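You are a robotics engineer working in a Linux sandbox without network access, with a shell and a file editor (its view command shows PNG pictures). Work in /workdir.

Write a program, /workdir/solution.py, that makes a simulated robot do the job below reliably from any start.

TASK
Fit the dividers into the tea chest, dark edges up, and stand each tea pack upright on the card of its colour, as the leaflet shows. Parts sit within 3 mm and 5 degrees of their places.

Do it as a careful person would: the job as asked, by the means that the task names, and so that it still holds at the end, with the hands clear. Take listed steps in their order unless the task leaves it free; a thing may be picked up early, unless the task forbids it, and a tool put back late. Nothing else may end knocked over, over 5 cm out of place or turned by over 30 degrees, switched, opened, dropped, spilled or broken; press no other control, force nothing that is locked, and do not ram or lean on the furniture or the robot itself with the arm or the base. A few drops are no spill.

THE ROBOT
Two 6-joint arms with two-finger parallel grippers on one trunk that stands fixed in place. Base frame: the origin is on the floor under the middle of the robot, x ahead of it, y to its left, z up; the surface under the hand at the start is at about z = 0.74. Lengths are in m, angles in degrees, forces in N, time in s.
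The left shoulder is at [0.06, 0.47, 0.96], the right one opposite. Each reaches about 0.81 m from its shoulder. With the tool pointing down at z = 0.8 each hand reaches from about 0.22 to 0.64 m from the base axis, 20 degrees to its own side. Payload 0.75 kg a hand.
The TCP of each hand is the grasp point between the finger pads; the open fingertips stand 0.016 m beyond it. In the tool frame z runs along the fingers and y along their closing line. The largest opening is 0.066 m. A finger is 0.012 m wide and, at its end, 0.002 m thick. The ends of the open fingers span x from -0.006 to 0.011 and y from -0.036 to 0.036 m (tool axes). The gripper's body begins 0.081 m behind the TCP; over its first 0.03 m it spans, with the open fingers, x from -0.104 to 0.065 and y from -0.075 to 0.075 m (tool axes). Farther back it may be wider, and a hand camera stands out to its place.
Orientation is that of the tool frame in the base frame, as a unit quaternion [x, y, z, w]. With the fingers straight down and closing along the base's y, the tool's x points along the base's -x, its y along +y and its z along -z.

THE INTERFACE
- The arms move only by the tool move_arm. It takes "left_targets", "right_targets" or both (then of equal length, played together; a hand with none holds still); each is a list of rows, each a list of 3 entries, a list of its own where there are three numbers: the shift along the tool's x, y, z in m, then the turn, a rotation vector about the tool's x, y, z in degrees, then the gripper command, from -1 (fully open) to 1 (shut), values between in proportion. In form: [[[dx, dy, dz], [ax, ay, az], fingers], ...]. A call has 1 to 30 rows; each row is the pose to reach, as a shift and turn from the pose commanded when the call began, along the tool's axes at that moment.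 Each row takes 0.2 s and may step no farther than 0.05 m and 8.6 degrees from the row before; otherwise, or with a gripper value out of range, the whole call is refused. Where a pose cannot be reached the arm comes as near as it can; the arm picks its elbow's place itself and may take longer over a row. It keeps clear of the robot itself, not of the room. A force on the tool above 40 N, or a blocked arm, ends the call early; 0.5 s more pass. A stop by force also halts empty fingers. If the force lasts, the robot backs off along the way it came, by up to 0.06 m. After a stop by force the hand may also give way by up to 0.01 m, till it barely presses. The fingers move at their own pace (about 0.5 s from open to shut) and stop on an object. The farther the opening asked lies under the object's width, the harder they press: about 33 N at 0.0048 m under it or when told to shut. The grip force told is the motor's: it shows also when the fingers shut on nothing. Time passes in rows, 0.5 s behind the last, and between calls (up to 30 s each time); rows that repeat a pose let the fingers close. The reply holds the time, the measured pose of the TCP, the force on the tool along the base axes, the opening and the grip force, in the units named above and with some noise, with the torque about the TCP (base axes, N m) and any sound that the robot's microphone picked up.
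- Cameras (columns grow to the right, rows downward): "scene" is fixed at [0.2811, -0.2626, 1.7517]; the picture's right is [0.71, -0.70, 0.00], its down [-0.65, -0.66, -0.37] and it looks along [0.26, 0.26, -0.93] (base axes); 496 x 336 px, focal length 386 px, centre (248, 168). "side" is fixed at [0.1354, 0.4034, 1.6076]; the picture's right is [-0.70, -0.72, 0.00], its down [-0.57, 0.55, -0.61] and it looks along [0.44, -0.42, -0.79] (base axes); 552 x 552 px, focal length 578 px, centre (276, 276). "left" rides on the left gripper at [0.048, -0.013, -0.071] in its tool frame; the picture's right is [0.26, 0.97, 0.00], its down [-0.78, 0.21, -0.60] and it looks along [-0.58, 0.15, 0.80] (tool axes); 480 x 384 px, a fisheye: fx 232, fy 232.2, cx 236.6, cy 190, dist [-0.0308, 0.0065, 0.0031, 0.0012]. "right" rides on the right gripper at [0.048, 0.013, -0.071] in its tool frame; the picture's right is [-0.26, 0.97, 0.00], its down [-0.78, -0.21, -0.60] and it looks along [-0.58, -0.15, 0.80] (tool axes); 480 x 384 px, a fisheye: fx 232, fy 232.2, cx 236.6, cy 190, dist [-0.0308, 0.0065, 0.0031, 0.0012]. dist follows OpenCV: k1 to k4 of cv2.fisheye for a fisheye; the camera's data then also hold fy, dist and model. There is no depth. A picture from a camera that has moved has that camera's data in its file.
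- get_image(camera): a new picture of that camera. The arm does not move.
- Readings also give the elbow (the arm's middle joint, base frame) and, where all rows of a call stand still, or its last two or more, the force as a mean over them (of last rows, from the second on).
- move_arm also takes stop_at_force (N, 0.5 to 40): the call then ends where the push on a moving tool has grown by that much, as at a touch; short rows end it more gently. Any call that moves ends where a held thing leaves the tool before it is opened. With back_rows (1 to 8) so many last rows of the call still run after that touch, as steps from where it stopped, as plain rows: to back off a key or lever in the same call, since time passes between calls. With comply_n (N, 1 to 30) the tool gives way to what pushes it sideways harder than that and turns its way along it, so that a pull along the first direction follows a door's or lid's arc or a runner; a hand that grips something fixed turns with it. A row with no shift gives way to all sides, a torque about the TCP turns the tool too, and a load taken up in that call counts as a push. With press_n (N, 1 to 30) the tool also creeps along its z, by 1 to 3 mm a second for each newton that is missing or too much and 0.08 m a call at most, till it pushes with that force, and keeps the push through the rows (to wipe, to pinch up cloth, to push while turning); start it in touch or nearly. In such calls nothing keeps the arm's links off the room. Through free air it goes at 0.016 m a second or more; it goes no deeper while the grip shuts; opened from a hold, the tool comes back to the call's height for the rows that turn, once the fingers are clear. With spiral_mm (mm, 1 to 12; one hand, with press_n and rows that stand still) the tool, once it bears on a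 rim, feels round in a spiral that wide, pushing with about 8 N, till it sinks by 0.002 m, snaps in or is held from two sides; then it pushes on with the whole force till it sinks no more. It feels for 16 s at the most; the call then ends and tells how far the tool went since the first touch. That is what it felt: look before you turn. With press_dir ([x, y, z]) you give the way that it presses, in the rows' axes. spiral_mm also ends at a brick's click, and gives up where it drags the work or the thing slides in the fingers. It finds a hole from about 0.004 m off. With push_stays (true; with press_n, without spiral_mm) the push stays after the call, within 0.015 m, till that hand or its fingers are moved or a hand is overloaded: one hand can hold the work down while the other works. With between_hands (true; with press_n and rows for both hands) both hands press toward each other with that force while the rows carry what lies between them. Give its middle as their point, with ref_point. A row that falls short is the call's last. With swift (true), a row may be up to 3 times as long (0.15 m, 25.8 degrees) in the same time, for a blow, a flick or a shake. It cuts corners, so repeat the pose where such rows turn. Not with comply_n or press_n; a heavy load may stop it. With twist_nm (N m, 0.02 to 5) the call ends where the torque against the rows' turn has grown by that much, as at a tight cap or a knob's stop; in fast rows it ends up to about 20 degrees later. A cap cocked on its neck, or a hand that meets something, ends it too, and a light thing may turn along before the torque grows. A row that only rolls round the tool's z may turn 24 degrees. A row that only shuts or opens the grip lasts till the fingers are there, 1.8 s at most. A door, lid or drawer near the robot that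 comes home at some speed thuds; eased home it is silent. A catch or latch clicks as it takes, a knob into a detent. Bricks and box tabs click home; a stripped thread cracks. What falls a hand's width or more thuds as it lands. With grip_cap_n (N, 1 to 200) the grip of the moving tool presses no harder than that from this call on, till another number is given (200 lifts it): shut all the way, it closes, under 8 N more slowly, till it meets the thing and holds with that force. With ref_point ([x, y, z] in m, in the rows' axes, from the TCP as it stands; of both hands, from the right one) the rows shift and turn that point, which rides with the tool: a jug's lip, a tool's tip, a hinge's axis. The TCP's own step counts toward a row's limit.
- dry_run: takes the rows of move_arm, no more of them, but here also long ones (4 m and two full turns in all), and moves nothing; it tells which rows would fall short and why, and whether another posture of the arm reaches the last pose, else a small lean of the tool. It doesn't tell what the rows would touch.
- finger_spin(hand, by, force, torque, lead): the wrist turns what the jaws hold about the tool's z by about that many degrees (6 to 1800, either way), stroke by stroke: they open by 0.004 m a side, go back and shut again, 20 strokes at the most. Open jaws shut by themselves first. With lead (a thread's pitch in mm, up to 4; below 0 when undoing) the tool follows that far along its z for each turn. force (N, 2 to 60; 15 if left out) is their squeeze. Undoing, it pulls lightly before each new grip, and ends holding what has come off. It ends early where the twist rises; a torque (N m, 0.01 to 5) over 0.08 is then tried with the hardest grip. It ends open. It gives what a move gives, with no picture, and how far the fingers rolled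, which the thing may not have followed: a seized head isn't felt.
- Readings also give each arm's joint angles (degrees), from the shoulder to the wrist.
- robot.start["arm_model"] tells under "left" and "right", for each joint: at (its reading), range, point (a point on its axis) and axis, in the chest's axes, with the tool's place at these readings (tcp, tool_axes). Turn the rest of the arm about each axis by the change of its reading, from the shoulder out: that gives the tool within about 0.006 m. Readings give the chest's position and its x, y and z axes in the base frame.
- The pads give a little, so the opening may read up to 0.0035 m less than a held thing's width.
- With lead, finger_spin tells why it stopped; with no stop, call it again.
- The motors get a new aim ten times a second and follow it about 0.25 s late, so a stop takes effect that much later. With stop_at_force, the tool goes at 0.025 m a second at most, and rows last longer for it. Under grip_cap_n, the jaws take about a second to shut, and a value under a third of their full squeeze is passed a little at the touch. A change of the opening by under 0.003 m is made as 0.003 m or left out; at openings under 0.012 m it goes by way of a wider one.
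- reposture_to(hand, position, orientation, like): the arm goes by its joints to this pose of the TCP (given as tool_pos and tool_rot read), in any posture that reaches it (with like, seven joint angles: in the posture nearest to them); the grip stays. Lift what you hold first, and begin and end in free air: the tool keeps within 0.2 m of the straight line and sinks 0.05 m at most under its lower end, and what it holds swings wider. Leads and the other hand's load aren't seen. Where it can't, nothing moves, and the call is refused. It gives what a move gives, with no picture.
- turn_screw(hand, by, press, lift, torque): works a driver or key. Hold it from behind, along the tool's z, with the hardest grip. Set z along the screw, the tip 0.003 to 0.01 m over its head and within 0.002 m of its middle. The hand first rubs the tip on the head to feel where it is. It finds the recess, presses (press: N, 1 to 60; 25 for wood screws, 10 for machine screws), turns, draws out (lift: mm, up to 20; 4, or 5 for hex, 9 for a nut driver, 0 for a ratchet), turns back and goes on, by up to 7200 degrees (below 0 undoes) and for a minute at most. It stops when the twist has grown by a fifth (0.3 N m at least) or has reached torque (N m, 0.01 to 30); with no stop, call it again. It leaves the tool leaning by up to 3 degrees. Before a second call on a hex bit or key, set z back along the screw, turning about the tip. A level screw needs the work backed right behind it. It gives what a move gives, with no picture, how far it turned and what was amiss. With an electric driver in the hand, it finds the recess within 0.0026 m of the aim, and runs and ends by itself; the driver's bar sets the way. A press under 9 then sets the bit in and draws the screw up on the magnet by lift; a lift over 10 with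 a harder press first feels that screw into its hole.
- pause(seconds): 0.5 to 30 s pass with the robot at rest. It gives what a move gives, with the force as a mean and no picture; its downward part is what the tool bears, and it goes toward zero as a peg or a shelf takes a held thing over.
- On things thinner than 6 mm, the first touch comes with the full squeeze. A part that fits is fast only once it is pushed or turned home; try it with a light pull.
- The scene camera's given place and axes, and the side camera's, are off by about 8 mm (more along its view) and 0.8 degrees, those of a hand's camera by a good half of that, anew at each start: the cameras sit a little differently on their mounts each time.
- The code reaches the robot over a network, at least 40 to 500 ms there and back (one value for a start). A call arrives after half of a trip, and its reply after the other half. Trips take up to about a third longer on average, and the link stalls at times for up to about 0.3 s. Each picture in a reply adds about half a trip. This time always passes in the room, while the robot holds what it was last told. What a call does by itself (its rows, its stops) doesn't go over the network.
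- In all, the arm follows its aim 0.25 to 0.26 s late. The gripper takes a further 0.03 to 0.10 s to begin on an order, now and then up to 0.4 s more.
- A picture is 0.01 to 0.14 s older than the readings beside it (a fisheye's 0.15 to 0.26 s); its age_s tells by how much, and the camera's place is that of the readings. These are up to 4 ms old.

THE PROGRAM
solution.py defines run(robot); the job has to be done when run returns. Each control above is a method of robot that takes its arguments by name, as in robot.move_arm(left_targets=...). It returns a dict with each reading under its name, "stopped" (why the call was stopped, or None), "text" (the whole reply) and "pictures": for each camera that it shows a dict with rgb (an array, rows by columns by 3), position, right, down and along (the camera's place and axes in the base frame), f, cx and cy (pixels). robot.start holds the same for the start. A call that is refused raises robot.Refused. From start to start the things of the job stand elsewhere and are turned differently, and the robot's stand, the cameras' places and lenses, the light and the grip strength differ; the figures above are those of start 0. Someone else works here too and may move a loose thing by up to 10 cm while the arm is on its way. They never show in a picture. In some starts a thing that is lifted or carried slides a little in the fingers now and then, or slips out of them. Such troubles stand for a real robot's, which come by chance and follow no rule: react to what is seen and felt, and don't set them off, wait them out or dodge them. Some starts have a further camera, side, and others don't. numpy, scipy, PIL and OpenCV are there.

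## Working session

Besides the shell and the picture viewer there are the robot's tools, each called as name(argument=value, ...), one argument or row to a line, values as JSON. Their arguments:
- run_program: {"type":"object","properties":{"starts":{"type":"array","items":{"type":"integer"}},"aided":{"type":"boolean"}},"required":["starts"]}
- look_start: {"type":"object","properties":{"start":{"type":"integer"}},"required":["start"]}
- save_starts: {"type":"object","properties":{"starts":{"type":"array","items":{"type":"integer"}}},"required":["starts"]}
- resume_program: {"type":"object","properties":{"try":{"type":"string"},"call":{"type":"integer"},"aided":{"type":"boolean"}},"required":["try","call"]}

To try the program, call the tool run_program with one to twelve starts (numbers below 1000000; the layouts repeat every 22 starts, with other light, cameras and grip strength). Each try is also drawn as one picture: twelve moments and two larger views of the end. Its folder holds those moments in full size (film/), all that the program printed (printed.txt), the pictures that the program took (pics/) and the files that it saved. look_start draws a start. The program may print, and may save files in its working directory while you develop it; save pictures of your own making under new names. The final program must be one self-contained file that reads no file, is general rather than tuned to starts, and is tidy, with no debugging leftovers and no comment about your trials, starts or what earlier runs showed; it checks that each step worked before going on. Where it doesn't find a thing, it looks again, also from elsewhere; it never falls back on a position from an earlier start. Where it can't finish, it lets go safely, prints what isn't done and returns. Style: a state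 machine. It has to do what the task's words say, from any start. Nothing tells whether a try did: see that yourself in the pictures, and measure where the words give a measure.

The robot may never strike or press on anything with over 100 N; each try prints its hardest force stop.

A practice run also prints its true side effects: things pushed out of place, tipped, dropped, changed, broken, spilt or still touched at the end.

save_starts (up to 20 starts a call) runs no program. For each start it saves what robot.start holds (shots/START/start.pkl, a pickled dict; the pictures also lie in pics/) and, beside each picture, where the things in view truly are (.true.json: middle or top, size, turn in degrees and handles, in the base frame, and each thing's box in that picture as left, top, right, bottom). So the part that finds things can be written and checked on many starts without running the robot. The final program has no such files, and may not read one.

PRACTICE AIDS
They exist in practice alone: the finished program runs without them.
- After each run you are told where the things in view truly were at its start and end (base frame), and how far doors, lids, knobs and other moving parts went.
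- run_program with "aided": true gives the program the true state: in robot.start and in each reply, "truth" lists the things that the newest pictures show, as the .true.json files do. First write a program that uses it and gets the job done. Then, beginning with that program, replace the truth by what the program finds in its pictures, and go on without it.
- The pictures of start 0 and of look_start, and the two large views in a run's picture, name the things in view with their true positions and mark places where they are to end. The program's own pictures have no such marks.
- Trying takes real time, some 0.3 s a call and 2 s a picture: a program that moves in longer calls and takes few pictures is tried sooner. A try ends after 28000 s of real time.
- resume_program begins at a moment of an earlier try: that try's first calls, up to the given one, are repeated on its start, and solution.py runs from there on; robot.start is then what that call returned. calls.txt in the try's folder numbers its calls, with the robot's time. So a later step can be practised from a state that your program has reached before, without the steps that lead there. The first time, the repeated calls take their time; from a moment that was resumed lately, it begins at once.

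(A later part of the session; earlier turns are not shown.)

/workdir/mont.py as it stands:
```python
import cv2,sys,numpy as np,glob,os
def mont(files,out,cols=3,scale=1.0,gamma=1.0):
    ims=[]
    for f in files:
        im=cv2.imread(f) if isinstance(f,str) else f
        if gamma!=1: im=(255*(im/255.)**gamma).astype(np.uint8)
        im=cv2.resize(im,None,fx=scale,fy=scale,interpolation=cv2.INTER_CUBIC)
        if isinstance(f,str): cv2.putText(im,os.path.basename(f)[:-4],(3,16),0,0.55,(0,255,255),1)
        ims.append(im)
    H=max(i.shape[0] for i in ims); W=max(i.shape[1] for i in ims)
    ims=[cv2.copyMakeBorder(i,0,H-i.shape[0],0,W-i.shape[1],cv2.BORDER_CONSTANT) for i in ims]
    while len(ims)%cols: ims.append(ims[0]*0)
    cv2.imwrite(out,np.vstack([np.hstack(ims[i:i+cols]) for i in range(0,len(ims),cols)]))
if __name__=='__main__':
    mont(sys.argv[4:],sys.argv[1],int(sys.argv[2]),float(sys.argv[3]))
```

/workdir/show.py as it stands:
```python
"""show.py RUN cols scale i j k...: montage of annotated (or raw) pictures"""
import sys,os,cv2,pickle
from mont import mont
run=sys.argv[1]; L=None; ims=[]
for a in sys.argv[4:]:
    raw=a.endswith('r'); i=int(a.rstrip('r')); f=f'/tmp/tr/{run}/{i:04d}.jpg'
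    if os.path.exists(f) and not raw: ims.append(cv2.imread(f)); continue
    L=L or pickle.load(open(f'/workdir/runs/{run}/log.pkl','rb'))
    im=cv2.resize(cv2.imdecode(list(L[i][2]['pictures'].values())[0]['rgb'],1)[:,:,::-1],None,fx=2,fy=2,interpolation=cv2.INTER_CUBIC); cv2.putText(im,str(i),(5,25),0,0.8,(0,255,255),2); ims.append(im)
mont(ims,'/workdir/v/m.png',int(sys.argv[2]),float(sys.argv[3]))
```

run_program(
  starts=[43,62,87,109,68,69,70,71,72,73,74,75],
  aided=true,
)

```text
start 43: the program ran to its end; ended at 888 s after 541 calls; force stops 0; side effects: none; picture: runs/035_start43/film.png
truly, at the start (base frame, m): long divider middle [0.688, 0.26, 0.773], turned -99.0 degrees; short divider middle [0.51, 0.288, 0.773], turned -99.0 degrees; short divider middle [0.57, 0.279, 0.773], turned -99.0 degrees; short divider middle [0.629, 0.269, 0.773], turned -99.0 degrees; black tea pack middle [0.51, -0.36, 0.785], turned -99.0 degrees; blue tea pack middle [0.439, -0.18, 0.785], turned -103.0 degrees; green tea pack middle [0.625, -0.298, 0.785], turned -103.0 degrees; yellow tea pack middle [0.409, -0.342, 0.785], turned -100.0 degrees; red tea pack middle [0.539, -0.199, 0.785], turned -102.0 degrees; orange tea pack middle [0.639, -0.217, 0.785], turned -101.0 degrees; purple tea pack middle [0.424, -0.261, 0.785], turned -98.0 degrees; white tea pack middle [0.536, -0.267, 0.785], turned -85.0 degrees; cheese pack middle [0.331, -0.752, 0.75], turned -9.0 degrees; raisin box middle [0.218, -0.732, 0.75], turned -12.0 degrees; cocoa drink box middle [0.095, -0.709, 0.757], turned -8.0 degrees; tea chest middle [0.533, 0.019, 0.77], turned -100.0 degrees
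truly, at the end (base frame, m): long divider middle [0.526, 0.022, 0.774], turned -85.0 degrees; short divider middle [0.522, 0.069, 0.774], turned 5.0 degrees; short divider middle [0.531, -0.026, 0.774], turned 5.0 degrees; short divider middle [0.526, 0.022, 0.774], turned 5.0 degrees; black tea pack middle [0.557, 0.096, 0.792], turned -85.0 degrees; blue tea pack middle [0.562, 0.049, 0.792], turned -84.0 degrees; green tea pack middle [0.566, 0.001, 0.792], turned -85.0 degrees; yellow tea pack middle [0.571, -0.047, 0.792], turned -85.0 degrees; red tea pack middle [0.48, 0.09, 0.792], turned -85.0 degrees; orange tea pack middle [0.483, 0.042, 0.792], turned -84.0 degrees; purple tea pack middle [0.488, -0.006, 0.792], turned -84.0 degrees; white tea pack middle [0.493, -0.054, 0.792], turned -85.0 degrees; raisin box middle [0.218, -0.732, 0.75], turned -12.0 degrees; cocoa drink box middle [0.095, -0.709, 0.757], turned -8.0 degrees; cheese pack middle [0.331, -0.752, 0.75], turned -9.0 degrees
pick_part: the right arm stopped: stopped in row 12 (right hand): the held thing left the tool; the commanded pose is now the measured one
back_off: the right arm stopped: stopped in row 1 (right hand): the held thing left the tool; the commanded pose is now the measured one

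start 62: the program ran to its end; ended at 662 s after 412 calls; force stops 0; side effects: none; picture: runs/035_start62/film.png
truly, at the start (base frame, m): long divider middle [0.609, 0.248, 0.773], turned -89.0 degrees; short divider middle [0.429, 0.243, 0.773], turned -89.0 degrees; short divider middle [0.489, 0.245, 0.773], turned -89.0 degrees; short divider middle [0.549, 0.247, 0.773], turned -89.0 degrees; black tea pack middle [0.552, -0.451, 0.785], turned -89.0 degrees; blue tea pack middle [0.449, -0.288, 0.785], turned -93.0 degrees; green tea pack middle [0.654, -0.369, 0.785], turned -93.0 degrees; yellow tea pack middle [0.45, -0.452, 0.785], turned -90.0 degrees; red tea pack middle [0.551, -0.287, 0.785], turned -92.0 degrees; orange tea pack middle [0.653, -0.287, 0.785], turned -91.0 degrees; purple tea pack middle [0.45, -0.37, 0.785], turned -88.0 degrees; white tea pack middle [0.552, -0.369, 0.785], turned -87.0 degrees; raisin box middle [0.334, -0.87, 0.75], turned -2.0 degrees; cocoa drink box middle [0.209, -0.871, 0.757], turned 2.0 degrees; cheese pack middle [0.449, -0.87, 0.75], turned 1.0 degrees; tea chest middle [0.505, -0.074, 0.77], turned -90.0 degrees
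truly, at the end (base frame, m): long divider middle [0.506, -0.057, 0.774], turned -107.0 degrees; short divider middle [0.521, -0.01, 0.774], turned -17.0 degrees; short divider middle [0.492, -0.103, 0.774], turned -17.0 degrees; short divider middle [0.506, -0.057, 0.774], turned -17.0 degrees; black tea pack middle [0.565, 0.0, 0.792], turned -107.0 degrees; blue tea pack middle [0.552, -0.045, 0.792], turned -107.0 degrees; green tea pack middle [0.536, -0.09, 0.792], turned -108.0 degrees; yellow tea pack middle [0.521, -0.137, 0.792], turned -107.0 degrees; red tea pack middle [0.49, 0.023, 0.792], turned -107.0 degrees; orange tea pack middle [0.476, -0.023, 0.792], turned -106.0 degrees; purple tea pack middle [0.461, -0.066, 0.792], turned -107.0 degrees; white tea pack middle [0.447, -0.113, 0.792], turned -107.0 degrees; cocoa drink box middle [0.209, -0.871, 0.757], turned 2.0 degrees; breakfast tray middle [0.446, 0.695, 0.749], turned -90.0 degrees; raisin box middle [0.334, -0.87, 0.75], turned -2.0 degrees; cheese pack middle [0.449, -0.87, 0.75], turned 1.0 degrees

start 87: the program ran to its end; ended at 773 s after 458 calls; force stops 0; side effects: none; picture: runs/035_start87/film.png
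truly, at the start (base frame, m): long divider middle [0.688, 0.26, 0.773], turned -99.0 degrees; short divider middle [0.51, 0.288, 0.773], turned -99.0 degrees; short divider middle [0.57, 0.278, 0.773], turned -99.0 degrees; short divider middle [0.629, 0.269, 0.773], turned -99.0 degrees; black tea pack middle [0.509, -0.36, 0.785], turned -99.0 degrees; blue tea pack middle [0.439, -0.18, 0.785], turned -103.0 degrees; green tea pack middle [0.625, -0.298, 0.785], turned -103.0 degrees; yellow tea pack middle [0.409, -0.342, 0.785], turned -100.0 degrees; red tea pack middle [0.539, -0.199, 0.785], turned -102.0 degrees; orange tea pack middle [0.639, -0.217, 0.785], turned -101.0 degrees; purple tea pack middle [0.424, -0.261, 0.785], turned -98.0 degrees; white tea pack middle [0.536, -0.267, 0.785], turned -85.0 degrees; cheese pack middle [0.331, -0.752, 0.75], turned -9.0 degrees; divider holder middle [0.599, 0.274, 0.753], turned -99.0 degrees; raisin box middle [0.218, -0.732, 0.75], turned -12.0 degrees; tea chest middle [0.533, 0.019, 0.77], turned -100.0 degrees
truly, at the end (base frame, m): long divider middle [0.53, 0.023, 0.774], turned -84.0 degrees; short divider middle [0.525, 0.071, 0.774], turned 6.0 degrees; short divider middle [0.534, -0.025, 0.774], turned 5.0 degrees; short divider middle [0.53, 0.023, 0.774], turned 5.0 degrees; black tea pack middle [0.562, 0.097, 0.792], turned -85.0 degrees; blue tea pack middle [0.566, 0.051, 0.792], turned -84.0 degrees; green tea pack middle [0.571, 0.003, 0.792], turned -85.0 degrees; yellow tea pack middle [0.575, -0.047, 0.792], turned -86.0 degrees; red tea pack middle [0.483, 0.091, 0.792], turned -84.0 degrees; orange tea pack middle [0.488, 0.043, 0.792], turned -84.0 degrees; purple tea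 pack middle [0.493, -0.005, 0.792], turned -85.0 degrees; white tea pack middle [0.497, -0.053, 0.792], turned -84.0 degrees; raisin box middle [0.218, -0.732, 0.75], turned -12.0 degrees; cocoa drink box middle [0.095, -0.709, 0.757], turned -8.0 degrees; cheese pack middle [0.331, -0.752, 0.75], turned -9.0 degrees

start 109: the program ran to its end; ended at 749 s after 462 calls; force stops 0; side effects: none; picture: runs/035_start109/film.png
truly, at the start (base frame, m): long divider middle [0.688, 0.26, 0.773], turned -99.0 degrees; short divider middle [0.51, 0.288, 0.773], turned -99.0 degrees; short divider middle [0.57, 0.278, 0.773], turned -99.0 degrees; short divider middle [0.629, 0.269, 0.773], turned -99.0 degrees; black tea pack middle [0.509, -0.36, 0.785], turned -99.0 degrees; blue tea pack middle [0.439, -0.18, 0.785], turned -103.0 degrees; green tea pack middle [0.625, -0.298, 0.785], turned -103.0 degrees; yellow tea pack middle [0.409, -0.342, 0.785], turned -100.0 degrees; red tea pack middle [0.539, -0.199, 0.785], turned -102.0 degrees; orange tea pack middle [0.639, -0.217, 0.785], turned -101.0 degrees; purple tea pack middle [0.424, -0.261, 0.785], turned -98.0 degrees; white tea pack middle [0.536, -0.267, 0.785], turned -85.0 degrees; tea tray middle [0.524, -0.28, 0.746], turned -100.0 degrees; tea chest middle [0.533, 0.019, 0.77], turned -100.0 degrees; breakfast tray middle [0.618, 0.786, 0.749], turned -100.0 degrees
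truly, at the end (base frame, m): long divider middle [0.526, 0.022, 0.774], turned -85.0 degrees; short divider middle [0.522, 0.069, 0.774], turned 5.0 degrees; short divider middle [0.53, -0.027, 0.774], turned 5.0 degrees; short divider middle [0.526, 0.021, 0.774], turned 5.0 degrees; black tea pack middle [0.559, 0.096, 0.792], turned -85.0 degrees; blue tea pack middle [0.562, 0.048, 0.792], turned -85.0 degrees; green tea pack middle [0.567, 0.001, 0.792], turned -85.0 degrees; yellow tea pack middle [0.569, -0.047, 0.792], turned -85.0 degrees; red tea pack middle [0.48, 0.09, 0.792], turned -85.0 degrees; orange tea pack middle [0.484, 0.041, 0.792], turned -85.0 degrees; purple tea pack middle [0.488, -0.006, 0.792], turned -85.0 degrees; white tea pack middle [0.492, -0.054, 0.792], turned -87.0 degrees; raisin box middle [0.218, -0.732, 0.75], turned -12.0 degrees; cocoa drink box middle [0.095, -0.709, 0.757], turned -8.0 degrees; cheese pack middle [0.331, -0.752, 0.75], turned -9.0 degrees

start 68: the program ran to its end; ended at 757 s after 431 calls; force stops 0; side effects: none; picture: runs/035_start68/film.png
truly, at the start (base frame, m): long divider middle [0.647, 0.193, 0.773], turned -101.0 degrees; short divider middle [0.47, 0.227, 0.773], turned -101.0 degrees; short divider middle [0.529, 0.216, 0.773], turned -101.0 degrees; short divider middle [0.588, 0.204, 0.773], turned -101.0 degrees; black tea pack middle [0.478, -0.457, 0.785], turned -98.0 degrees; blue tea pack middle [0.404, -0.278, 0.785], turned -102.0 degrees; green tea pack middle [0.592, -0.392, 0.785], turned -102.0 degrees; yellow tea pack middle [0.377, -0.44, 0.785], turned -99.0 degrees; red tea pack middle [0.504, -0.295, 0.785], turned -101.0 degrees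; orange tea pack middle [0.605, -0.311, 0.785], turned -100.0 degrees; purple tea pack middle [0.39, -0.359, 0.785], turned -97.0 degrees; white tea pack middle [0.503, -0.365, 0.785], turned 45.0 degrees; tea chest middle [0.494, -0.077, 0.77], turned -99.0 degrees; tea tray middle [0.491, -0.376, 0.746], turned -99.0 degrees
truly, at the end (base frame, m): long divider middle [0.484, -0.086, 0.774], turned -110.0 degrees; short divider middle [0.501, -0.041, 0.774], turned -20.0 degrees; short divider middle [0.467, -0.131, 0.774], turned -20.0 degrees; short divider middle [0.484, -0.086, 0.774], turned -20.0 degrees; black tea pack middle [0.546, -0.031, 0.792], turned -110.0 degrees; blue tea pack middle [0.529, -0.076, 0.792], turned -110.0 degrees; green tea pack middle [0.511, -0.121, 0.792], turned -109.0 degrees; yellow tea pack middle [0.494, -0.167, 0.792], turned -110.0 degrees; red tea pack middle [0.472, -0.005, 0.792], turned -110.0 degrees; orange tea pack middle [0.455, -0.05, 0.792], turned -110.0 degrees; purple tea pack middle [0.437, -0.094, 0.792], turned -110.0 degrees; white tea pack middle [0.422, -0.14, 0.792], turned 70.0 degrees; raisin box middle [0.193, -0.834, 0.75], turned -11.0 degrees; cocoa drink box middle [0.07, -0.813, 0.757], turned -7.0 degrees; cheese pack middle [0.306, -0.852, 0.75], turned -8.0 degrees; tea tray middle [0.491, -0.376, 0.746], turned -99.0 degrees

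start 69: the program ran to its end; ended at 588 s after 389 calls; force stops 0; side effects: none; picture: runs/035_start69/film.png
truly, at the start (base frame, m): long divider middle [0.55, 0.304, 0.773], turned -76.0 degrees; short divider middle [0.375, 0.26, 0.773], turned -76.0 degrees; short divider middle [0.433, 0.275, 0.773], turned -76.0 degrees; short divider middle [0.492, 0.289, 0.773], turned -76.0 degrees; black tea pack middle [0.645, -0.385, 0.785], turned -76.0 degrees; blue tea pack middle [0.51, -0.248, 0.785], turned -80.0 degrees; green tea pack middle [0.727, -0.282, 0.785], turned -80.0 degrees; yellow tea pack middle [0.546, -0.408, 0.785], turned -77.0 degrees; red tea pack middle [0.609, -0.225, 0.785], turned -79.0 degrees; orange tea pack middle [0.708, -0.202, 0.785], turned -78.0 degrees; purple tea pack middle [0.528, -0.328, 0.785], turned -75.0 degrees; white tea pack middle [0.627, -0.305, 0.785], turned -74.0 degrees; divider holder middle [0.463, 0.282, 0.753], turned -76.0 degrees; divider tray middle [0.482, 0.287, 0.746], turned -76.0 degrees; tea chest middle [0.518, -0.027, 0.77], turned -77.0 degrees
truly, at the end (base frame, m): long divider middle [0.519, -0.028, 0.774], turned -92.0 degrees; short divider middle [0.521, 0.02, 0.774], turned -3.0 degrees; short divider middle [0.517, -0.076, 0.774], turned -3.0 degrees; short divider middle [0.519, -0.028, 0.774], turned -3.0 degrees; black tea pack middle [0.56, 0.042, 0.792], turned -92.0 degrees; blue tea pack middle [0.558, -0.007, 0.792], turned -93.0 degrees; green tea pack middle [0.556, -0.055, 0.792], turned -92.0 degrees; yellow tea pack middle [0.554, -0.102, 0.792], turned -93.0 degrees; red tea pack middle [0.483, 0.045, 0.792], turned -92.0 degrees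; orange tea pack middle [0.482, -0.003, 0.792], turned -92.0 degrees; purple tea pack middle [0.478, -0.05, 0.792], turned -93.0 degrees; white tea pack middle [0.476, -0.097, 0.792], turned -91.0 degrees; breakfast tray middle [0.293, 0.711, 0.749], turned -77.0 degrees; cocoa drink box middle [0.402, -0.869, 0.757], turned 15.0 degrees

start 70: the program ran to its end; ended at 282 s after 112 calls; force stops 0; side effects: none; picture: runs/035_start70/film.png
truly, at the start (base frame, m): long divider middle [0.58, 0.294, 0.773], turned -78.0 degrees; short divider middle [0.403, 0.258, 0.773], turned -78.0 degrees; short divider middle [0.462, 0.27, 0.773], turned -78.0 degrees; short divider middle [0.521, 0.282, 0.773], turned -78.0 degrees; black tea pack middle [0.628, -0.375, 0.785], turned -80.0 degrees; blue tea pack middle [0.5, -0.23, 0.785], turned -84.0 degrees; green tea pack middle [0.715, -0.277, 0.785], turned -84.0 degrees; yellow tea pack middle [0.527, -0.391, 0.785], turned -81.0 degrees; red tea pack middle [0.601, -0.213, 0.785], turned -83.0 degrees; orange tea pack middle [0.702, -0.196, 0.785], turned -82.0 degrees; purple tea pack middle [0.514, -0.31, 0.785], turned -79.0 degrees; white tea pack middle [0.615, -0.294, 0.785], turned -78.0 degrees; divider holder middle [0.492, 0.276, 0.753], turned -78.0 degrees; tea chest middle [0.522, -0.01, 0.77], turned -81.0 degrees; cocoa drink box middle [0.357, -0.844, 0.757], turned 11.0 degrees; divider tray middle [0.511, 0.28, 0.746], turned -78.0 degrees
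truly, at the end (base frame, m): long divider middle [0.577, 0.298, 0.773], turned -79.0 degrees; short divider middle [0.402, 0.258, 0.773], turned -78.0 degrees; short divider middle [0.461, 0.27, 0.773], turned -78.0 degrees; short divider middle [0.52, 0.282, 0.773], turned -78.0 degrees; black tea pack middle [0.628, -0.375, 0.785], turned -80.0 degrees; blue tea pack middle [0.5, -0.23, 0.785], turned -84.0 degrees; green tea pack middle [0.715, -0.277, 0.785], turned -84.0 degrees; yellow tea pack middle [0.527, -0.391, 0.785], turned -81.0 degrees; red tea pack middle [0.601, -0.213, 0.785], turned -83.0 degrees; orange tea pack middle [0.702, -0.196, 0.785], turned -82.0 degrees; purple tea pack middle [0.514, -0.31, 0.785], turned -79.0 degrees; white tea pack middle [0.615, -0.294, 0.785], turned -78.0 degrees; breakfast tray middle [0.341, 0.74, 0.749], turned -81.0 degrees; cocoa drink box middle [0.357, -0.844, 0.757], turned 11.0 degrees
pick_part: the left arm stopped: stopped in row 6 (left hand): the held thing left the tool; the commanded pose is now the measured one
seek_part: the long divider was not found
seek_part: the long divider was not found
seek_part: the long divider was not found
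seek_part: the long divider was not found
Not done: the long divider is not in its place.
Not done: the middle divider is not in its place.
Not done: the right divider is not in its place.
Not done: the left divider is not in its place.
Not done: the black pack is not in its place.
Not done: the blue pack is not in its place.
Not done: the green pack is not in its place.
Not done: the yellow pack is not in its place.
Not done: the red pack is not in its place.
Not done: the orange pack is not in its place.
Not done: the purple pack is not in its place.
Not done: the white pack is not in its place.

start 71: the program ran to its end; ended at 621 s after 410 calls; force stops 0; side effects: none; picture: runs/035_start71/film.png
truly, at the start (base frame, m): long divider middle [0.648, 0.236, 0.773], turned -96.0 degrees; short divider middle [0.469, 0.255, 0.773], turned -96.0 degrees; short divider middle [0.529, 0.248, 0.773], turned -96.0 degrees; short divider middle [0.588, 0.242, 0.773], turned -96.0 degrees; black tea pack middle [0.507, -0.425, 0.785], turned -95.0 degrees; blue tea pack middle [0.423, -0.251, 0.785], turned -99.0 degrees; green tea pack middle [0.617, -0.354, 0.785], turned -99.0 degrees; yellow tea pack middle [0.406, -0.414, 0.785], turned -96.0 degrees; red tea pack middle [0.524, -0.262, 0.785], turned -98.0 degrees; orange tea pack middle [0.626, -0.273, 0.785], turned -97.0 degrees; purple tea pack middle [0.414, -0.333, 0.785], turned -94.0 degrees; white tea pack middle [0.516, -0.344, 0.785], turned -93.0 degrees; tea chest middle [0.502, -0.045, 0.77], turned -96.0 degrees; tea tray middle [0.516, -0.344, 0.746], turned -96.0 degrees; divider holder middle [0.559, 0.245, 0.753], turned -96.0 degrees; divider tray middle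 [0.579, 0.243, 0.746], turned -96.0 degrees
truly, at the end (base frame, m): long divider middle [0.503, -0.043, 0.774], turned -97.0 degrees; short divider middle [0.508, 0.005, 0.774], turned -7.0 degrees; short divider middle [0.497, -0.091, 0.774], turned -7.0 degrees; short divider middle [0.502, -0.044, 0.774], turned -7.0 degrees; black tea pack middle [0.549, 0.023, 0.792], turned -98.0 degrees; blue tea pack middle [0.543, -0.024, 0.792], turned -96.0 degrees; green tea pack middle [0.537, -0.071, 0.792], turned -97.0 degrees; yellow tea pack middle [0.531, -0.12, 0.792], turned -97.0 degrees; red tea pack middle [0.471, 0.033, 0.792], turned -96.0 degrees; orange tea pack middle [0.465, -0.015, 0.792], turned -95.0 degrees; purple tea pack middle [0.46, -0.062, 0.792], turned -96.0 degrees; white tea pack middle [0.453, -0.11, 0.792], turned -96.0 degrees; raisin box middle [0.244, -0.817, 0.75], turned -8.0 degrees; cocoa drink box middle [0.12, -0.804, 0.757], turned -4.0 degrees; cheese pack middle [0.358, -0.83, 0.75], turned -5.0 degrees; breakfast tray middle [0.53, 0.726, 0.749], turned -96.0 degrees

start 72: the program ran to its end; ended at 665 s after 453 calls; force stops 0; side effects: none; picture: runs/035_start72/film.png
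truly, at the start (base frame, m): long divider middle [0.647, 0.24, 0.773], turned -95.0 degrees; short divider middle [0.467, 0.256, 0.773], turned -95.0 degrees; short divider middle [0.527, 0.25, 0.773], turned -95.0 degrees; short divider middle [0.587, 0.245, 0.773], turned -95.0 degrees; black tea pack middle [0.517, -0.423, 0.785], turned -94.0 degrees; blue tea pack middle [0.43, -0.251, 0.785], turned -98.0 degrees; green tea pack middle [0.626, -0.351, 0.785], turned -98.0 degrees; yellow tea pack middle [0.416, -0.414, 0.785], turned -95.0 degrees; red tea pack middle [0.532, -0.26, 0.785], turned -97.0 degrees; orange tea pack middle [0.633, -0.269, 0.785], turned -96.0 degrees; purple tea pack middle [0.423, -0.333, 0.785], turned -93.0 degrees; white tea pack middle [0.525, -0.342, 0.785], turned -92.0 degrees; tea chest middle [0.506, -0.044, 0.77], turned -95.0 degrees; tea tray middle [0.525, -0.342, 0.746], turned -95.0 degrees
truly, at the end (base frame, m): long divider middle [0.505, -0.038, 0.774], turned -96.0 degrees; short divider middle [0.509, 0.011, 0.774], turned -6.0 degrees; short divider middle [0.499, -0.086, 0.774], turned -6.0 degrees; short divider middle [0.504, -0.038, 0.774], turned -6.0 degrees; black tea pack middle [0.551, 0.029, 0.792], turned -96.0 degrees; blue tea pack middle [0.544, -0.019, 0.792], turned -96.0 degrees; green tea pack middle [0.54, -0.065, 0.792], turned -96.0 degrees; yellow tea pack middle [0.535, -0.113, 0.792], turned -96.0 degrees; red tea pack middle [0.473, 0.037, 0.792], turned -96.0 degrees; orange tea pack middle [0.468, -0.011, 0.792], turned -96.0 degrees; purple tea pack middle [0.462, -0.058, 0.792], turned -96.0 degrees; white tea pack middle [0.456, -0.104, 0.792], turned -94.0 degrees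; cocoa drink box middle [0.136, -0.809, 0.757], turned -3.0 degrees; raisin box middle [0.261, -0.82, 0.75], turned -7.0 degrees; cheese pack middle [0.375, -0.83, 0.75], turned -4.0 degrees; breakfast tray middle [0.52, 0.728, 0.749], turned -95.0 degrees

start 73: the program ran to its end; ended at 738 s after 500 calls; force stops 0; side effects: none; picture: runs/035_start73/film.png
truly, at the start (base frame, m): long divider middle [0.696, 0.295, 0.773], turned -100.0 degrees; short divider middle [0.518, 0.327, 0.773], turned -100.0 degrees; short divider middle [0.578, 0.317, 0.773], turned -100.0 degrees; short divider middle [0.637, 0.306, 0.773], turned -100.0 degrees; black tea pack middle [0.507, -0.354, 0.785], turned -99.0 degrees; blue tea pack middle [0.436, -0.174, 0.785], turned -103.0 degrees; green tea pack middle [0.622, -0.291, 0.785], turned -103.0 degrees; yellow tea pack middle [0.407, -0.335, 0.785], turned -100.0 degrees; red tea pack middle [0.536, -0.192, 0.785], turned -102.0 degrees; orange tea pack middle [0.637, -0.21, 0.785], turned -101.0 degrees; purple tea pack middle [0.422, -0.255, 0.785], turned -98.0 degrees; white tea pack middle [0.496, -0.276, 0.785], turned 18.0 degrees; tea chest middle [0.53, 0.025, 0.77], turned -100.0 degrees; divider holder middle [0.607, 0.311, 0.753], turned -100.0 degrees; divider tray middle [0.627, 0.308, 0.746], turned -100.0 degrees; tea tray middle [0.522, -0.273, 0.746], turned -100.0 degrees
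truly, at the end (base frame, m): long divider middle [0.524, 0.025, 0.774], turned -83.0 degrees; short divider middle [0.518, 0.073, 0.774], turned 8.0 degrees; short divider middle [0.531, -0.022, 0.774], turned 8.0 degrees; short divider middle [0.524, 0.025, 0.774], turned 7.0 degrees; black tea pack middle [0.555, 0.101, 0.792], turned 98.0 degrees; blue tea pack middle [0.562, 0.054, 0.792], turned -81.0 degrees; green tea pack middle [0.568, 0.007, 0.792], turned -81.0 degrees; yellow tea pack middle [0.571, -0.043, 0.792], turned -83.0 degrees; red tea pack middle [0.476, 0.091, 0.792], turned -82.0 degrees; orange tea pack middle [0.483, 0.044, 0.792], turned -82.0 degrees; purple tea pack middle [0.489, -0.003, 0.792], turned -82.0 degrees; white tea pack middle [0.495, -0.051, 0.792], turned 98.0 degrees; raisin box middle [0.217, -0.726, 0.75], turned -12.0 degrees; cocoa drink box middle [0.094, -0.704, 0.757], turned -8.0 degrees; cheese pack middle [0.33, -0.746, 0.75], turned -9.0 degrees
pick_part: the left arm stopped: stopped in row 6 (left hand): the held thing left the tool; the commanded pose is now the measured one

start 74: the program ran to its end; ended at 676 s after 417 calls; force stops 0; side effects: none; picture: runs/035_start74/film.png
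truly, at the start (base frame, m): long divider middle [0.613, 0.272, 0.773], turned -93.0 degrees; short divider middle [0.433, 0.28, 0.773], turned -93.0 degrees; short divider middle [0.493, 0.278, 0.773], turned -93.0 degrees; short divider middle [0.553, 0.275, 0.773], turned -93.0 degrees; black tea pack middle [0.525, -0.371, 0.785], turned -91.0 degrees; blue tea pack middle [0.428, -0.204, 0.785], turned -95.0 degrees; green tea pack middle [0.63, -0.293, 0.785], turned -95.0 degrees; yellow tea pack middle [0.423, -0.368, 0.785], turned -92.0 degrees; red tea pack middle [0.53, -0.207, 0.785], turned -94.0 degrees; orange tea pack middle [0.632, -0.211, 0.785], turned -93.0 degrees; purple tea pack middle [0.426, -0.286, 0.785], turned -90.0 degrees; white tea pack middle [0.528, -0.289, 0.785], turned -89.0 degrees; tea chest middle [0.493, 0.007, 0.77], turned -92.0 degrees; tea tray middle [0.528, -0.289, 0.746], turned -92.0 degrees; divider holder middle [0.523, 0.276, 0.753], turned -93.0 degrees; divider tray middle [0.543, 0.275, 0.746], turned -93.0 degrees
truly, at the end (base frame, m): long divider middle [0.486, 0.003, 0.774], turned -81.0 degrees; short divider middle [0.478, 0.05, 0.774], turned 9.0 degrees; short divider middle [0.493, -0.044, 0.774], turned 9.0 degrees; short divider middle [0.486, 0.003, 0.774], turned 9.0 degrees; black tea pack middle [0.513, 0.08, 0.792], turned -81.0 degrees; blue tea pack middle [0.521, 0.034, 0.792], turned -80.0 degrees; green tea pack middle [0.528, -0.013, 0.792], turned -81.0 degrees; yellow tea pack middle [0.536, -0.063, 0.792], turned -81.0 degrees; red tea pack middle [0.436, 0.068, 0.792], turned -81.0 degrees; orange tea pack middle [0.444, 0.022, 0.792], turned -81.0 degrees; purple tea pack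 middle [0.449, -0.026, 0.792], turned -81.0 degrees; white tea pack middle [0.458, -0.073, 0.792], turned -80.0 degrees; cocoa drink box middle [0.165, -0.777, 0.757], turned 0.0 degrees; raisin box middle [0.29, -0.781, 0.75], turned -4.0 degrees; cheese pack middle [0.405, -0.785, 0.75], turned -1.0 degrees; breakfast tray middle [0.465, 0.779, 0.749], turned -92.0 degrees

start 75: the program ran to its end; ended at 723 s after 437 calls; force stops 0; side effects: none; picture: runs/035_start75/film.png
truly, at the start (base frame, m): long divider middle [0.635, 0.322, 0.773], turned -94.0 degrees; short divider middle [0.455, 0.333, 0.773], turned -94.0 degrees; short divider middle [0.515, 0.329, 0.773], turned -94.0 degrees; short divider middle [0.575, 0.326, 0.773], turned -94.0 degrees; black tea pack middle [0.536, -0.364, 0.785], turned -92.0 degrees; blue tea pack middle [0.442, -0.195, 0.785], turned -96.0 degrees; green tea pack middle [0.642, -0.287, 0.785], turned -96.0 degrees; yellow tea pack middle [0.434, -0.359, 0.785], turned -93.0 degrees; red tea pack middle [0.544, -0.2, 0.785], turned -95.0 degrees; orange tea pack middle [0.646, -0.205, 0.785], turned -94.0 degrees; purple tea pack middle [0.438, -0.277, 0.785], turned -91.0 degrees; white tea pack middle [0.559, -0.303, 0.785], turned 85.0 degrees; tea chest middle [0.509, 0.015, 0.77], turned -93.0 degrees; tea tray middle [0.54, -0.282, 0.746], turned -93.0 degrees; divider holder middle [0.545, 0.328, 0.753], turned -94.0 degrees; divider tray middle [0.565, 0.326, 0.746], turned -94.0 degrees
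truly, at the end (base frame, m): long divider middle [0.506, 0.014, 0.774], turned -79.0 degrees; short divider middle [0.496, 0.061, 0.774], turned 11.0 degrees; short divider middle [0.515, -0.033, 0.774], turned 11.0 degrees; short divider middle [0.506, 0.014, 0.774], turned 11.0 degrees; black tea pack middle [0.529, 0.092, 0.792], turned -79.0 degrees; blue tea pack middle [0.539, 0.045, 0.792], turned -79.0 degrees; green tea pack middle [0.547, -0.003, 0.792], turned -79.0 degrees; yellow tea pack middle [0.556, -0.05, 0.792], turned -80.0 degrees; red tea pack middle [0.452, 0.078, 0.792], turned -79.0 degrees; orange tea pack middle [0.462, 0.03, 0.792], turned -79.0 degrees; purple tea pack middle [0.47, -0.017, 0.792], turned -80.0 degrees; white tea pack middle [0.481, -0.064, 0.792], turned 101.0 degrees; cocoa drink box middle [0.171, -0.765, 0.757], turned -1.0 degrees; raisin box middle [0.296, -0.771, 0.75], turned -5.0 degrees; cheese pack middle [0.411, -0.777, 0.75], turned -2.0 degrees; breakfast tray middle [0.491, 0.786, 0.749], turned -93.0 degrees
```

```bash
cd /workdir && python3 trace.py 035_start70; awk '/STATE pick_part long/,0' runs/035_start70/trace.txt | cut -c1-170 | head -50
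```

```text
/workdir/runs/035_start70/trace.txt
  52 STATE pick_part long divider t=90
  53    move r [248. -32. 930.] err [0.6 0.3 1.7] [ 0.2 -0.2 -0. ] w=29.7 F=[-0.3, -0.8, -1.2]
  55    move l [577. 316. 867.] err [-3.5  5.1 -6. ] [0.3 0.8 0.4] w=30.0 F=[-4.1, 0.5, -0.2]
  56       fit divider holder q=0.76 n=687 d= [ 0.9  1.  -2.2] [ 0.29 -0.65  0.04]
  56       fit long divider q=0.71 n=309 d= [0.3 0.1 0.1] [ 0.   -0.19  0.07]
  57    move l [577. 317. 823.] err [2.2 0.6 0.3] [-0.1 -0.  -0. ] w=30.0 F=[1.2, 0.5, 0.9]
  58       fit divider holder q=0.79 n=477 d= [-0.7  0.  -1.9] [-0.02 -0.61  0.06]
  58       fit long divider q=0.77 n=218 d= [-0.3 -0.3  0.6] [-0.26  0.01 -0.05]
  59    move l [576. 318. 824.] err [ 0.7 -0.7 -1. ] [-0.   0.1 -0.2] w=30.0 F=[4.4, -0.7, -0.2]
  60    move l [576. 318. 788.] err [0.5 0.5 1.4] [0.2 0.1 0.1] w=30.0 F=[0.7, 0.8, 1.0]
  61       fit divider holder q=0.78 n=351 d= [-0.5  0.2 -2. ] [-0.07 -0.55 -0.03]
  61       fit long divider q=0.83 n=274 d= [-0.4  0.4  0.2] [0.61 0.24 0.01]
  62    grip (0.0, 200) w=7.0
  63 PRINT pick_part: the left arm stopped: stopped in row 6 (left hand): the held thing left the tool; the commanded pose is now the measured one
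  63 STATE back_off long divider t=107
  64    FEEL l [576. 318. 837.] err [ 0.9 -0.5  1. ] [-0.1 -0.2 -0.1] w=0.0 F=[-0.2, 0.1, -1.7]
  65    grip (8.0,) w=8.1
  66    move l [577. 318. 870.] err [ 2.8 -1.4  8.8] [-0.4 -1.3 -0.2] w=8.1 F=[-0.1, 0.4, -1.8]
  66 STATE seek_part long divider t=111
  67    move l [572. 312. 946.] err [ 2.  -0.1  8.5] [-0.4 -1.4 -0.3] w=65.8 F=[4.1, -0.4, 0.3]
  69    move l [511. 247. 936.] err [ 2.8 -0.   6.3] [-0.1 -0.9 -0.4] w=65.8 F=[2.4, -1.7, -0.2]
  71    move l [572. 395. 936.] err [-1.1  0.7 10.8] [-0.2 -0.9  0.2] w=65.8 F=[-1.9, 0.5, -1.4]
  72 PRINT seek_part: the long divider was not found
  72 STATE back_off long divider t=120
  73    FEEL l [571. 396. 947.] err [ 0.6 -0.5  2.2] [-0.2 -0.3  0.1] w=65.8 F=[2.8, -0.3, -0.3]
  74    grip (73.8,) w=65.8
  75    move l [571. 395. 949.] err [ 0.2 -0.7  1.4] [-0.3 -0.1 -0. ] w=65.8 F=[1.7, -0.1, -0.2]
  75 STATE seek_part long divider t=148
  76    move l [564. 314. 986.] err [-0.3 -0.   7.9] [-0.3 -0.9 -0.3] w=65.8 F=[-2.7, 1.2, -0.5]
  78    move l [511. 247. 976.] err [ 1.  -1.8  5.4] [-0.1 -0.9 -0.4] w=65.8 F=[3.2, -1.1, 0.5]
  80    move l [572. 395. 976.] err [0.8 1.2 9.8] [-0.2 -0.9  0.4] w=65.8 F=[-3.0, -0.4, -0.5]
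  81 PRINT seek_part: the long divider was not found
  81 STATE back_off long divider t=157
  82    FEEL l [573. 396. 986.] err [-0.3 -0.4  0.2] [-0.2  0.2 -0.2] w=65.8 F=[-1.1, 0.2, -0.7]
  83    grip (73.8,) w=65.8
  84    move l [572. 395. 986.] err [-0.2 -0.2  0.5] [-0.1 -0.1 -0.1] w=65.8 F=[0.0, 0.0, -0.9]
  84 STATE seek_part long divider t=185
  85    move l [ 541.  321. 1026.] err [-2.  -0.1 11.4] [-0.5 -1.3 -0.2] w=65.8 F=[-4.3, 2.2, -1.7]
  87    move l [ 511.  247. 1016.] err [ 0.3 -3.   5.5] [-0.2 -0.8 -0.1] w=65.8 F=[3.2, -1.8, 1.7]
  89    move l [ 572.  395. 1016.] err [-1.7 -0.8  9.7] [-0.2 -1.1  0. ] w=65.8 F=[-2.3, 0.8, -0.6]
  90 PRINT seek_part: the long divider was not found
  90 STATE back_off long divider t=194
  91    FEEL l [ 570.  394. 1026.] err [ 0.5 -0.5  0.4] [-0.2 -0.2 -0. ] w=65.8 F=[3.0, -1.1, 0.6]
  92    grip (73.8,) w=65.8
  93    move l [ 571.  393. 1026.] err [ 0.2 -0.5  0.3] [-0.2 -0.  -0. ] w=65.8 F=[1.0, 0.3, -1.3]
  93 STATE seek_part long divider t=221
  94    move l [ 526.  326. 1066.] err [-3.8  0.4 10.8] [-0.3 -1.3 -0.3] w=65.8 F=[-3.8, 0.6, -2.3]
  96    move l [ 511.  247. 1056.] err [-2.3 -1.9  6.7] [ 0.  -0.8 -0.2] w=65.8 F=[3.7, -1.7, 1.6]
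  98    move l [ 572.  395. 1056.] err [-1.7  0.1  8.4] [-0.3 -1.2  0.1] w=65.8 F=[-0.1, 0.3, 0.0]
  99 PRINT seek_part: the long divider was not found
```

```bash
cd /workdir && python3 show.py 035_start70 3 0.66 67 69 71 76 78 80 2>/dev/null || python3 show.py 035_start70 3 0.66 68 70 72 77 79 81; ls /tmp/tr/035_start70 | tail -15; ls *.py
```

```text
0033.jpg
0035.jpg
0039.jpg
0041.jpg
0046.jpg
0052.jpg
0056.jpg
0058.jpg
0061.jpg
0072.jpg
0081.jpg
0090.jpg
0099.jpg
0103.jpg
0110.jpg
an1.py
an2.py
base_dev.py
bundle.py
cmp.py
collect.py
devtail.py
e1.py
ed.py
endcheck.py
ex.py
exp1.py
exp2.py
exp3.py
exp_drop.py
exp_park.py
fc.py
fc2.py
final_v1.py
first.py
fitchest.py
fitfinger.py
fsets.py
held.py
kin.py
lib.py
mont.py
moved.py
oor.py
pics.py
reach.py
replay.py
seeks.py
show.py
solution.py
t_a.py
t_b1.py
t_b2.py
t_c2.py
t_c3.py
t_c4.py
t_c5.py
t_c6.py
t_c7.py
t_cal.py
t_collect.py
t_dims.py
t_dims2.py
t_dims3.py
t_dims4.py
t_first.py
t_held.py
t_held2.py
t_home.py
t_joint.py
t_k1.py
t_k2.py
t_kin.py
t_lag.py
t_lag2.py
t_lag3.py
t_lag4.py
t_lay.py
t_off.py
t_off2.py
t_p2.py
t_packs.py
t_r1.py
t_r2.py
t_scene.py
t_seek.py
t_weak.py
t_z.py
tail_drop.py
tail_dry.py
tail_faces.py
tail_topple.py
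trace.py
truth.py
tt.py
unused.py
vis.py
weak.py
```

View /workdir/v/m.png

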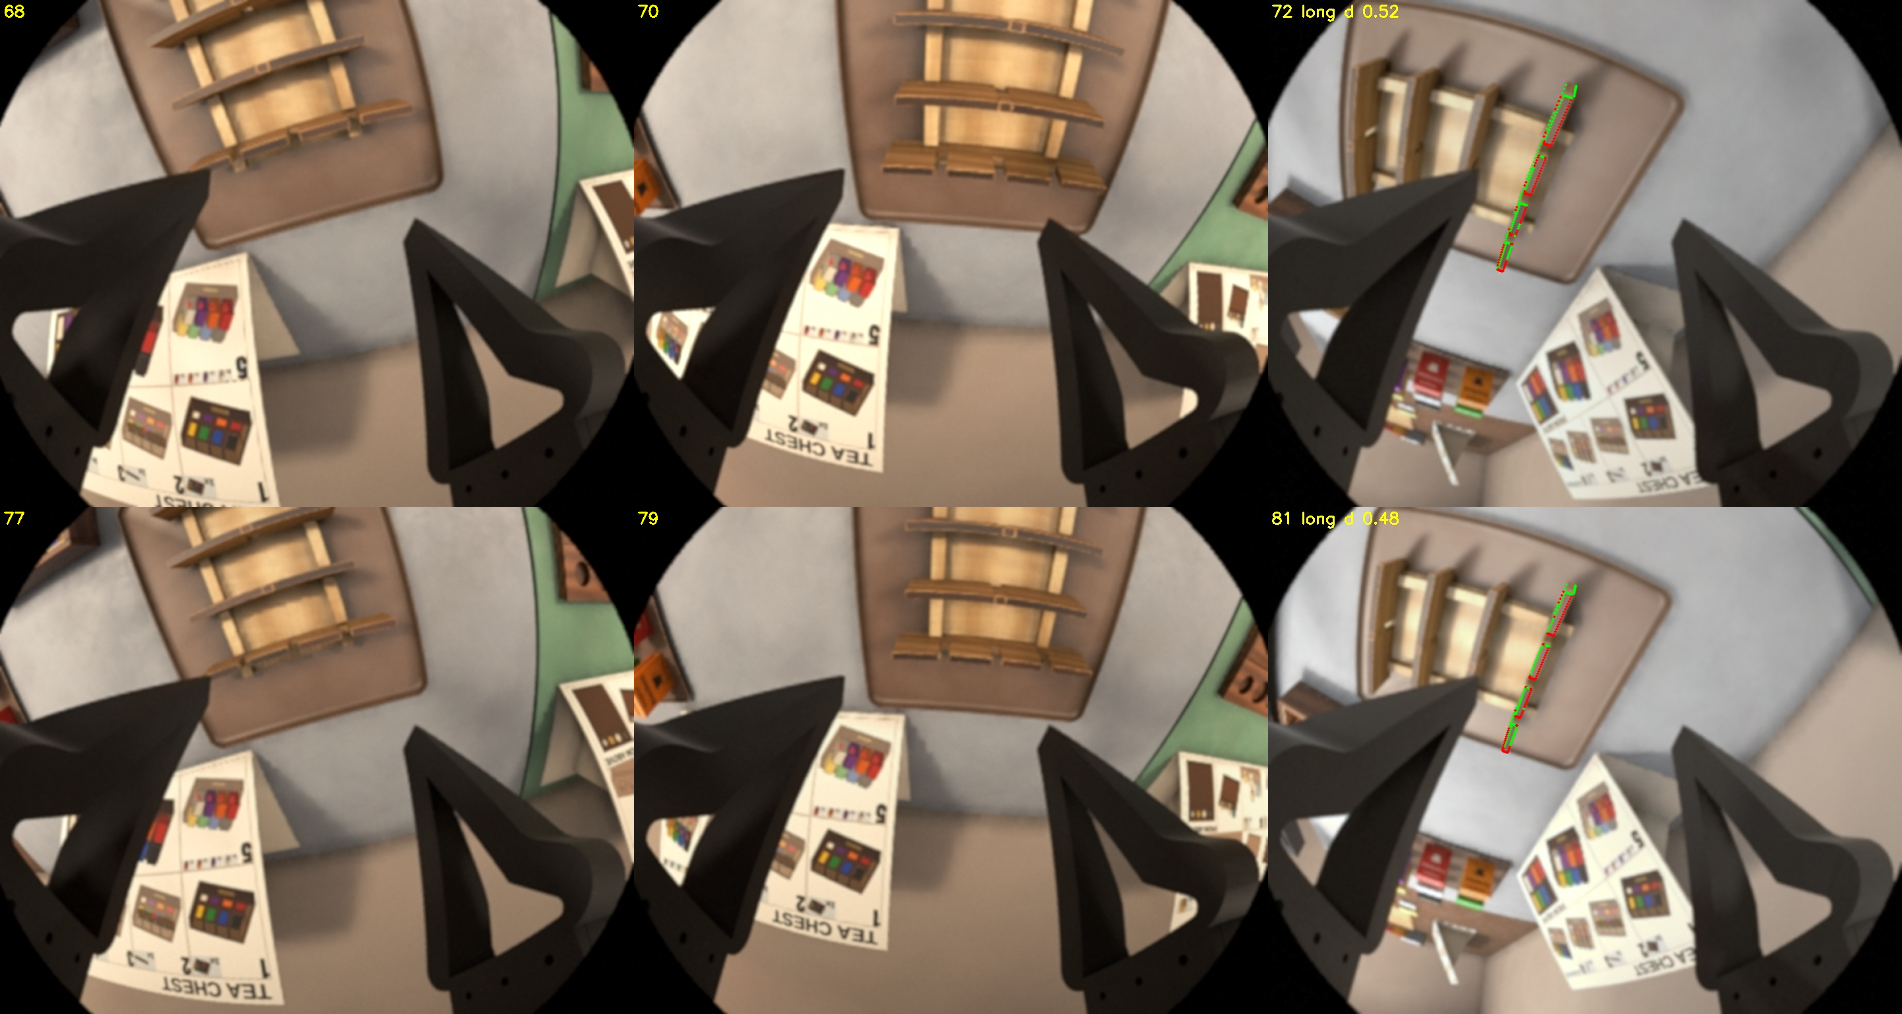

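```bash
cd /workdir && cat seeks.py; cat t_seek.py; ls /tmp/*.pkl /tmp/seek* 2>/dev/null | grep -v fc_ | head -50
```

```text
"""collect seek cases: seeks.py RUN"""
import sys,pickle,replay,lib
from lib import np
run=sys.argv[1]; ns,rob=replay.load(run); ns['print']=lambda *a:None; out=[]
f=ns['World'].seek
def seek(w,views,part,reach):
    out.append(dict(run=run,i=rob.i,name=part.name,reach=reach,k=w.things().index(part),origin=part.origin,seat=part.seat,frames=[t.frame for t in w.things()],order=[p.colour for p in w.packs],views=[{**v.__dict__,'rgb':v.rgb.astype(np.float16)} for v in views],truth=[t for l in rob.log[rob.i-4:rob.i+1] for t in (l[2].get('truth') or [])]))
    f(w,views,part,reach)
ns['World'].seek=seek
try: ns['run'](rob)
except replay.Done: pass
pickle.dump(out,open(f'/tmp/seek/{run}.pkl','wb'))
import os; os.environ['OMP_NUM_THREADS']=os.environ['OPENBLAS_NUM_THREADS']='1'
from lib import *
import glob
from multiprocessing import Pool
def one(d):
    w=World(); w.packs=[next(p for p in w.packs if p.colour==c) for c in d['order']]
    for t,F in zip(w.things(),d['frames']): t.frame=F
    part=w.things()[d['k']]; part.origin=d['origin']; part.seat=d['seat']; V=[]
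    for x in d['views']:
        v=View.__new__(View); v.__dict__=x; v.rgb=v.rgb.astype(np.float32); V.append(v)
    t0=time.time(); tag=f"{d['run'][:3]}-{d['run'][9:]} {d['i']} {d['name']}"
    try: w.seek(V,part,d['reach'])
    except Setback: return 0,f'{tag} LOST {w.dev:.2f} {time.time()-t0:.0f}s'
    c=(part.frame@part.middle)[:3,3]; T=[t for t in d['truth'] if t['name'].endswith(('divider','tea pack'))]
    t=min(T,key=lambda t:np.linalg.norm(c-t['centre'])); e=np.linalg.norm(c-t['centre'])*1e3; tilt=np.degrees(np.arccos(min(1,part.frame[2,2])))
    return e<12 and abs(tilt-t['tilt'])<6 and w.dev>.75,f"{tag} {w.dev:.2f} err {e:.0f} tilt {tilt:.0f}/{t['tilt']} {t['name'][:6]} {time.time()-t0:.0f}s"
R=Pool(2).map(one,[d for f in sorted(glob.glob('/tmp/seek/*.pkl')) for d in pickle.load(open(f,'rb'))],1); print(sum(r[0] for r in R),'good of',len(R))
for r in R:
    if not r[0]: print(r[1])
/tmp/all_017_start0.pkl
/tmp/all_017_start1.pkl
/tmp/all_017_start2.pkl
/tmp/all_017_start5.pkl
/tmp/b_017_start0.pkl
/tmp/b_017_start1.pkl
/tmp/b_017_start2.pkl
/tmp/b_017_start5.pkl
/tmp/first.pkl
/tmp/held2.pkl
/tmp/k_017_start0.pkl
/tmp/k_017_start1.pkl
/tmp/k_017_start2.pkl
/tmp/k_017_start5.pkl
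/tmp/k_018_start0.pkl
/tmp/k_018_start3.pkl
/tmp/k_018_start4.pkl
/tmp/k_018_start6.pkl
/tmp/k_018_start8.pkl
/tmp/k_018_start9.pkl
/tmp/lag.pkl
/tmp/r_018_start0.pkl
/tmp/r_018_start3.pkl
/tmp/r_018_start4.pkl
/tmp/r_018_start6.pkl
/tmp/r_018_start8.pkl
/tmp/r_018_start9.pkl
/tmp/s_017_start1.pkl
/tmp/s_017_start2.pkl
/tmp/s_017_start5.pkl
/tmp/s_018_start0.pkl
/tmp/s_018_start10.pkl
/tmp/s_018_start3.pkl
/tmp/s_018_start4.pkl
/tmp/s_018_start6.pkl
/tmp/s_018_start7.pkl
/tmp/s_018_start8.pkl
/tmp/s_018_start9.pkl

/tmp/seek:
023_start1.pkl
023_start13.pkl
023_start3.pkl
023_start8.pkl
024_start15.pkl
024_start20.pkl
024_start30.pkl
024_start5.pkl
024_start7.pkl
024_start8.pkl
```

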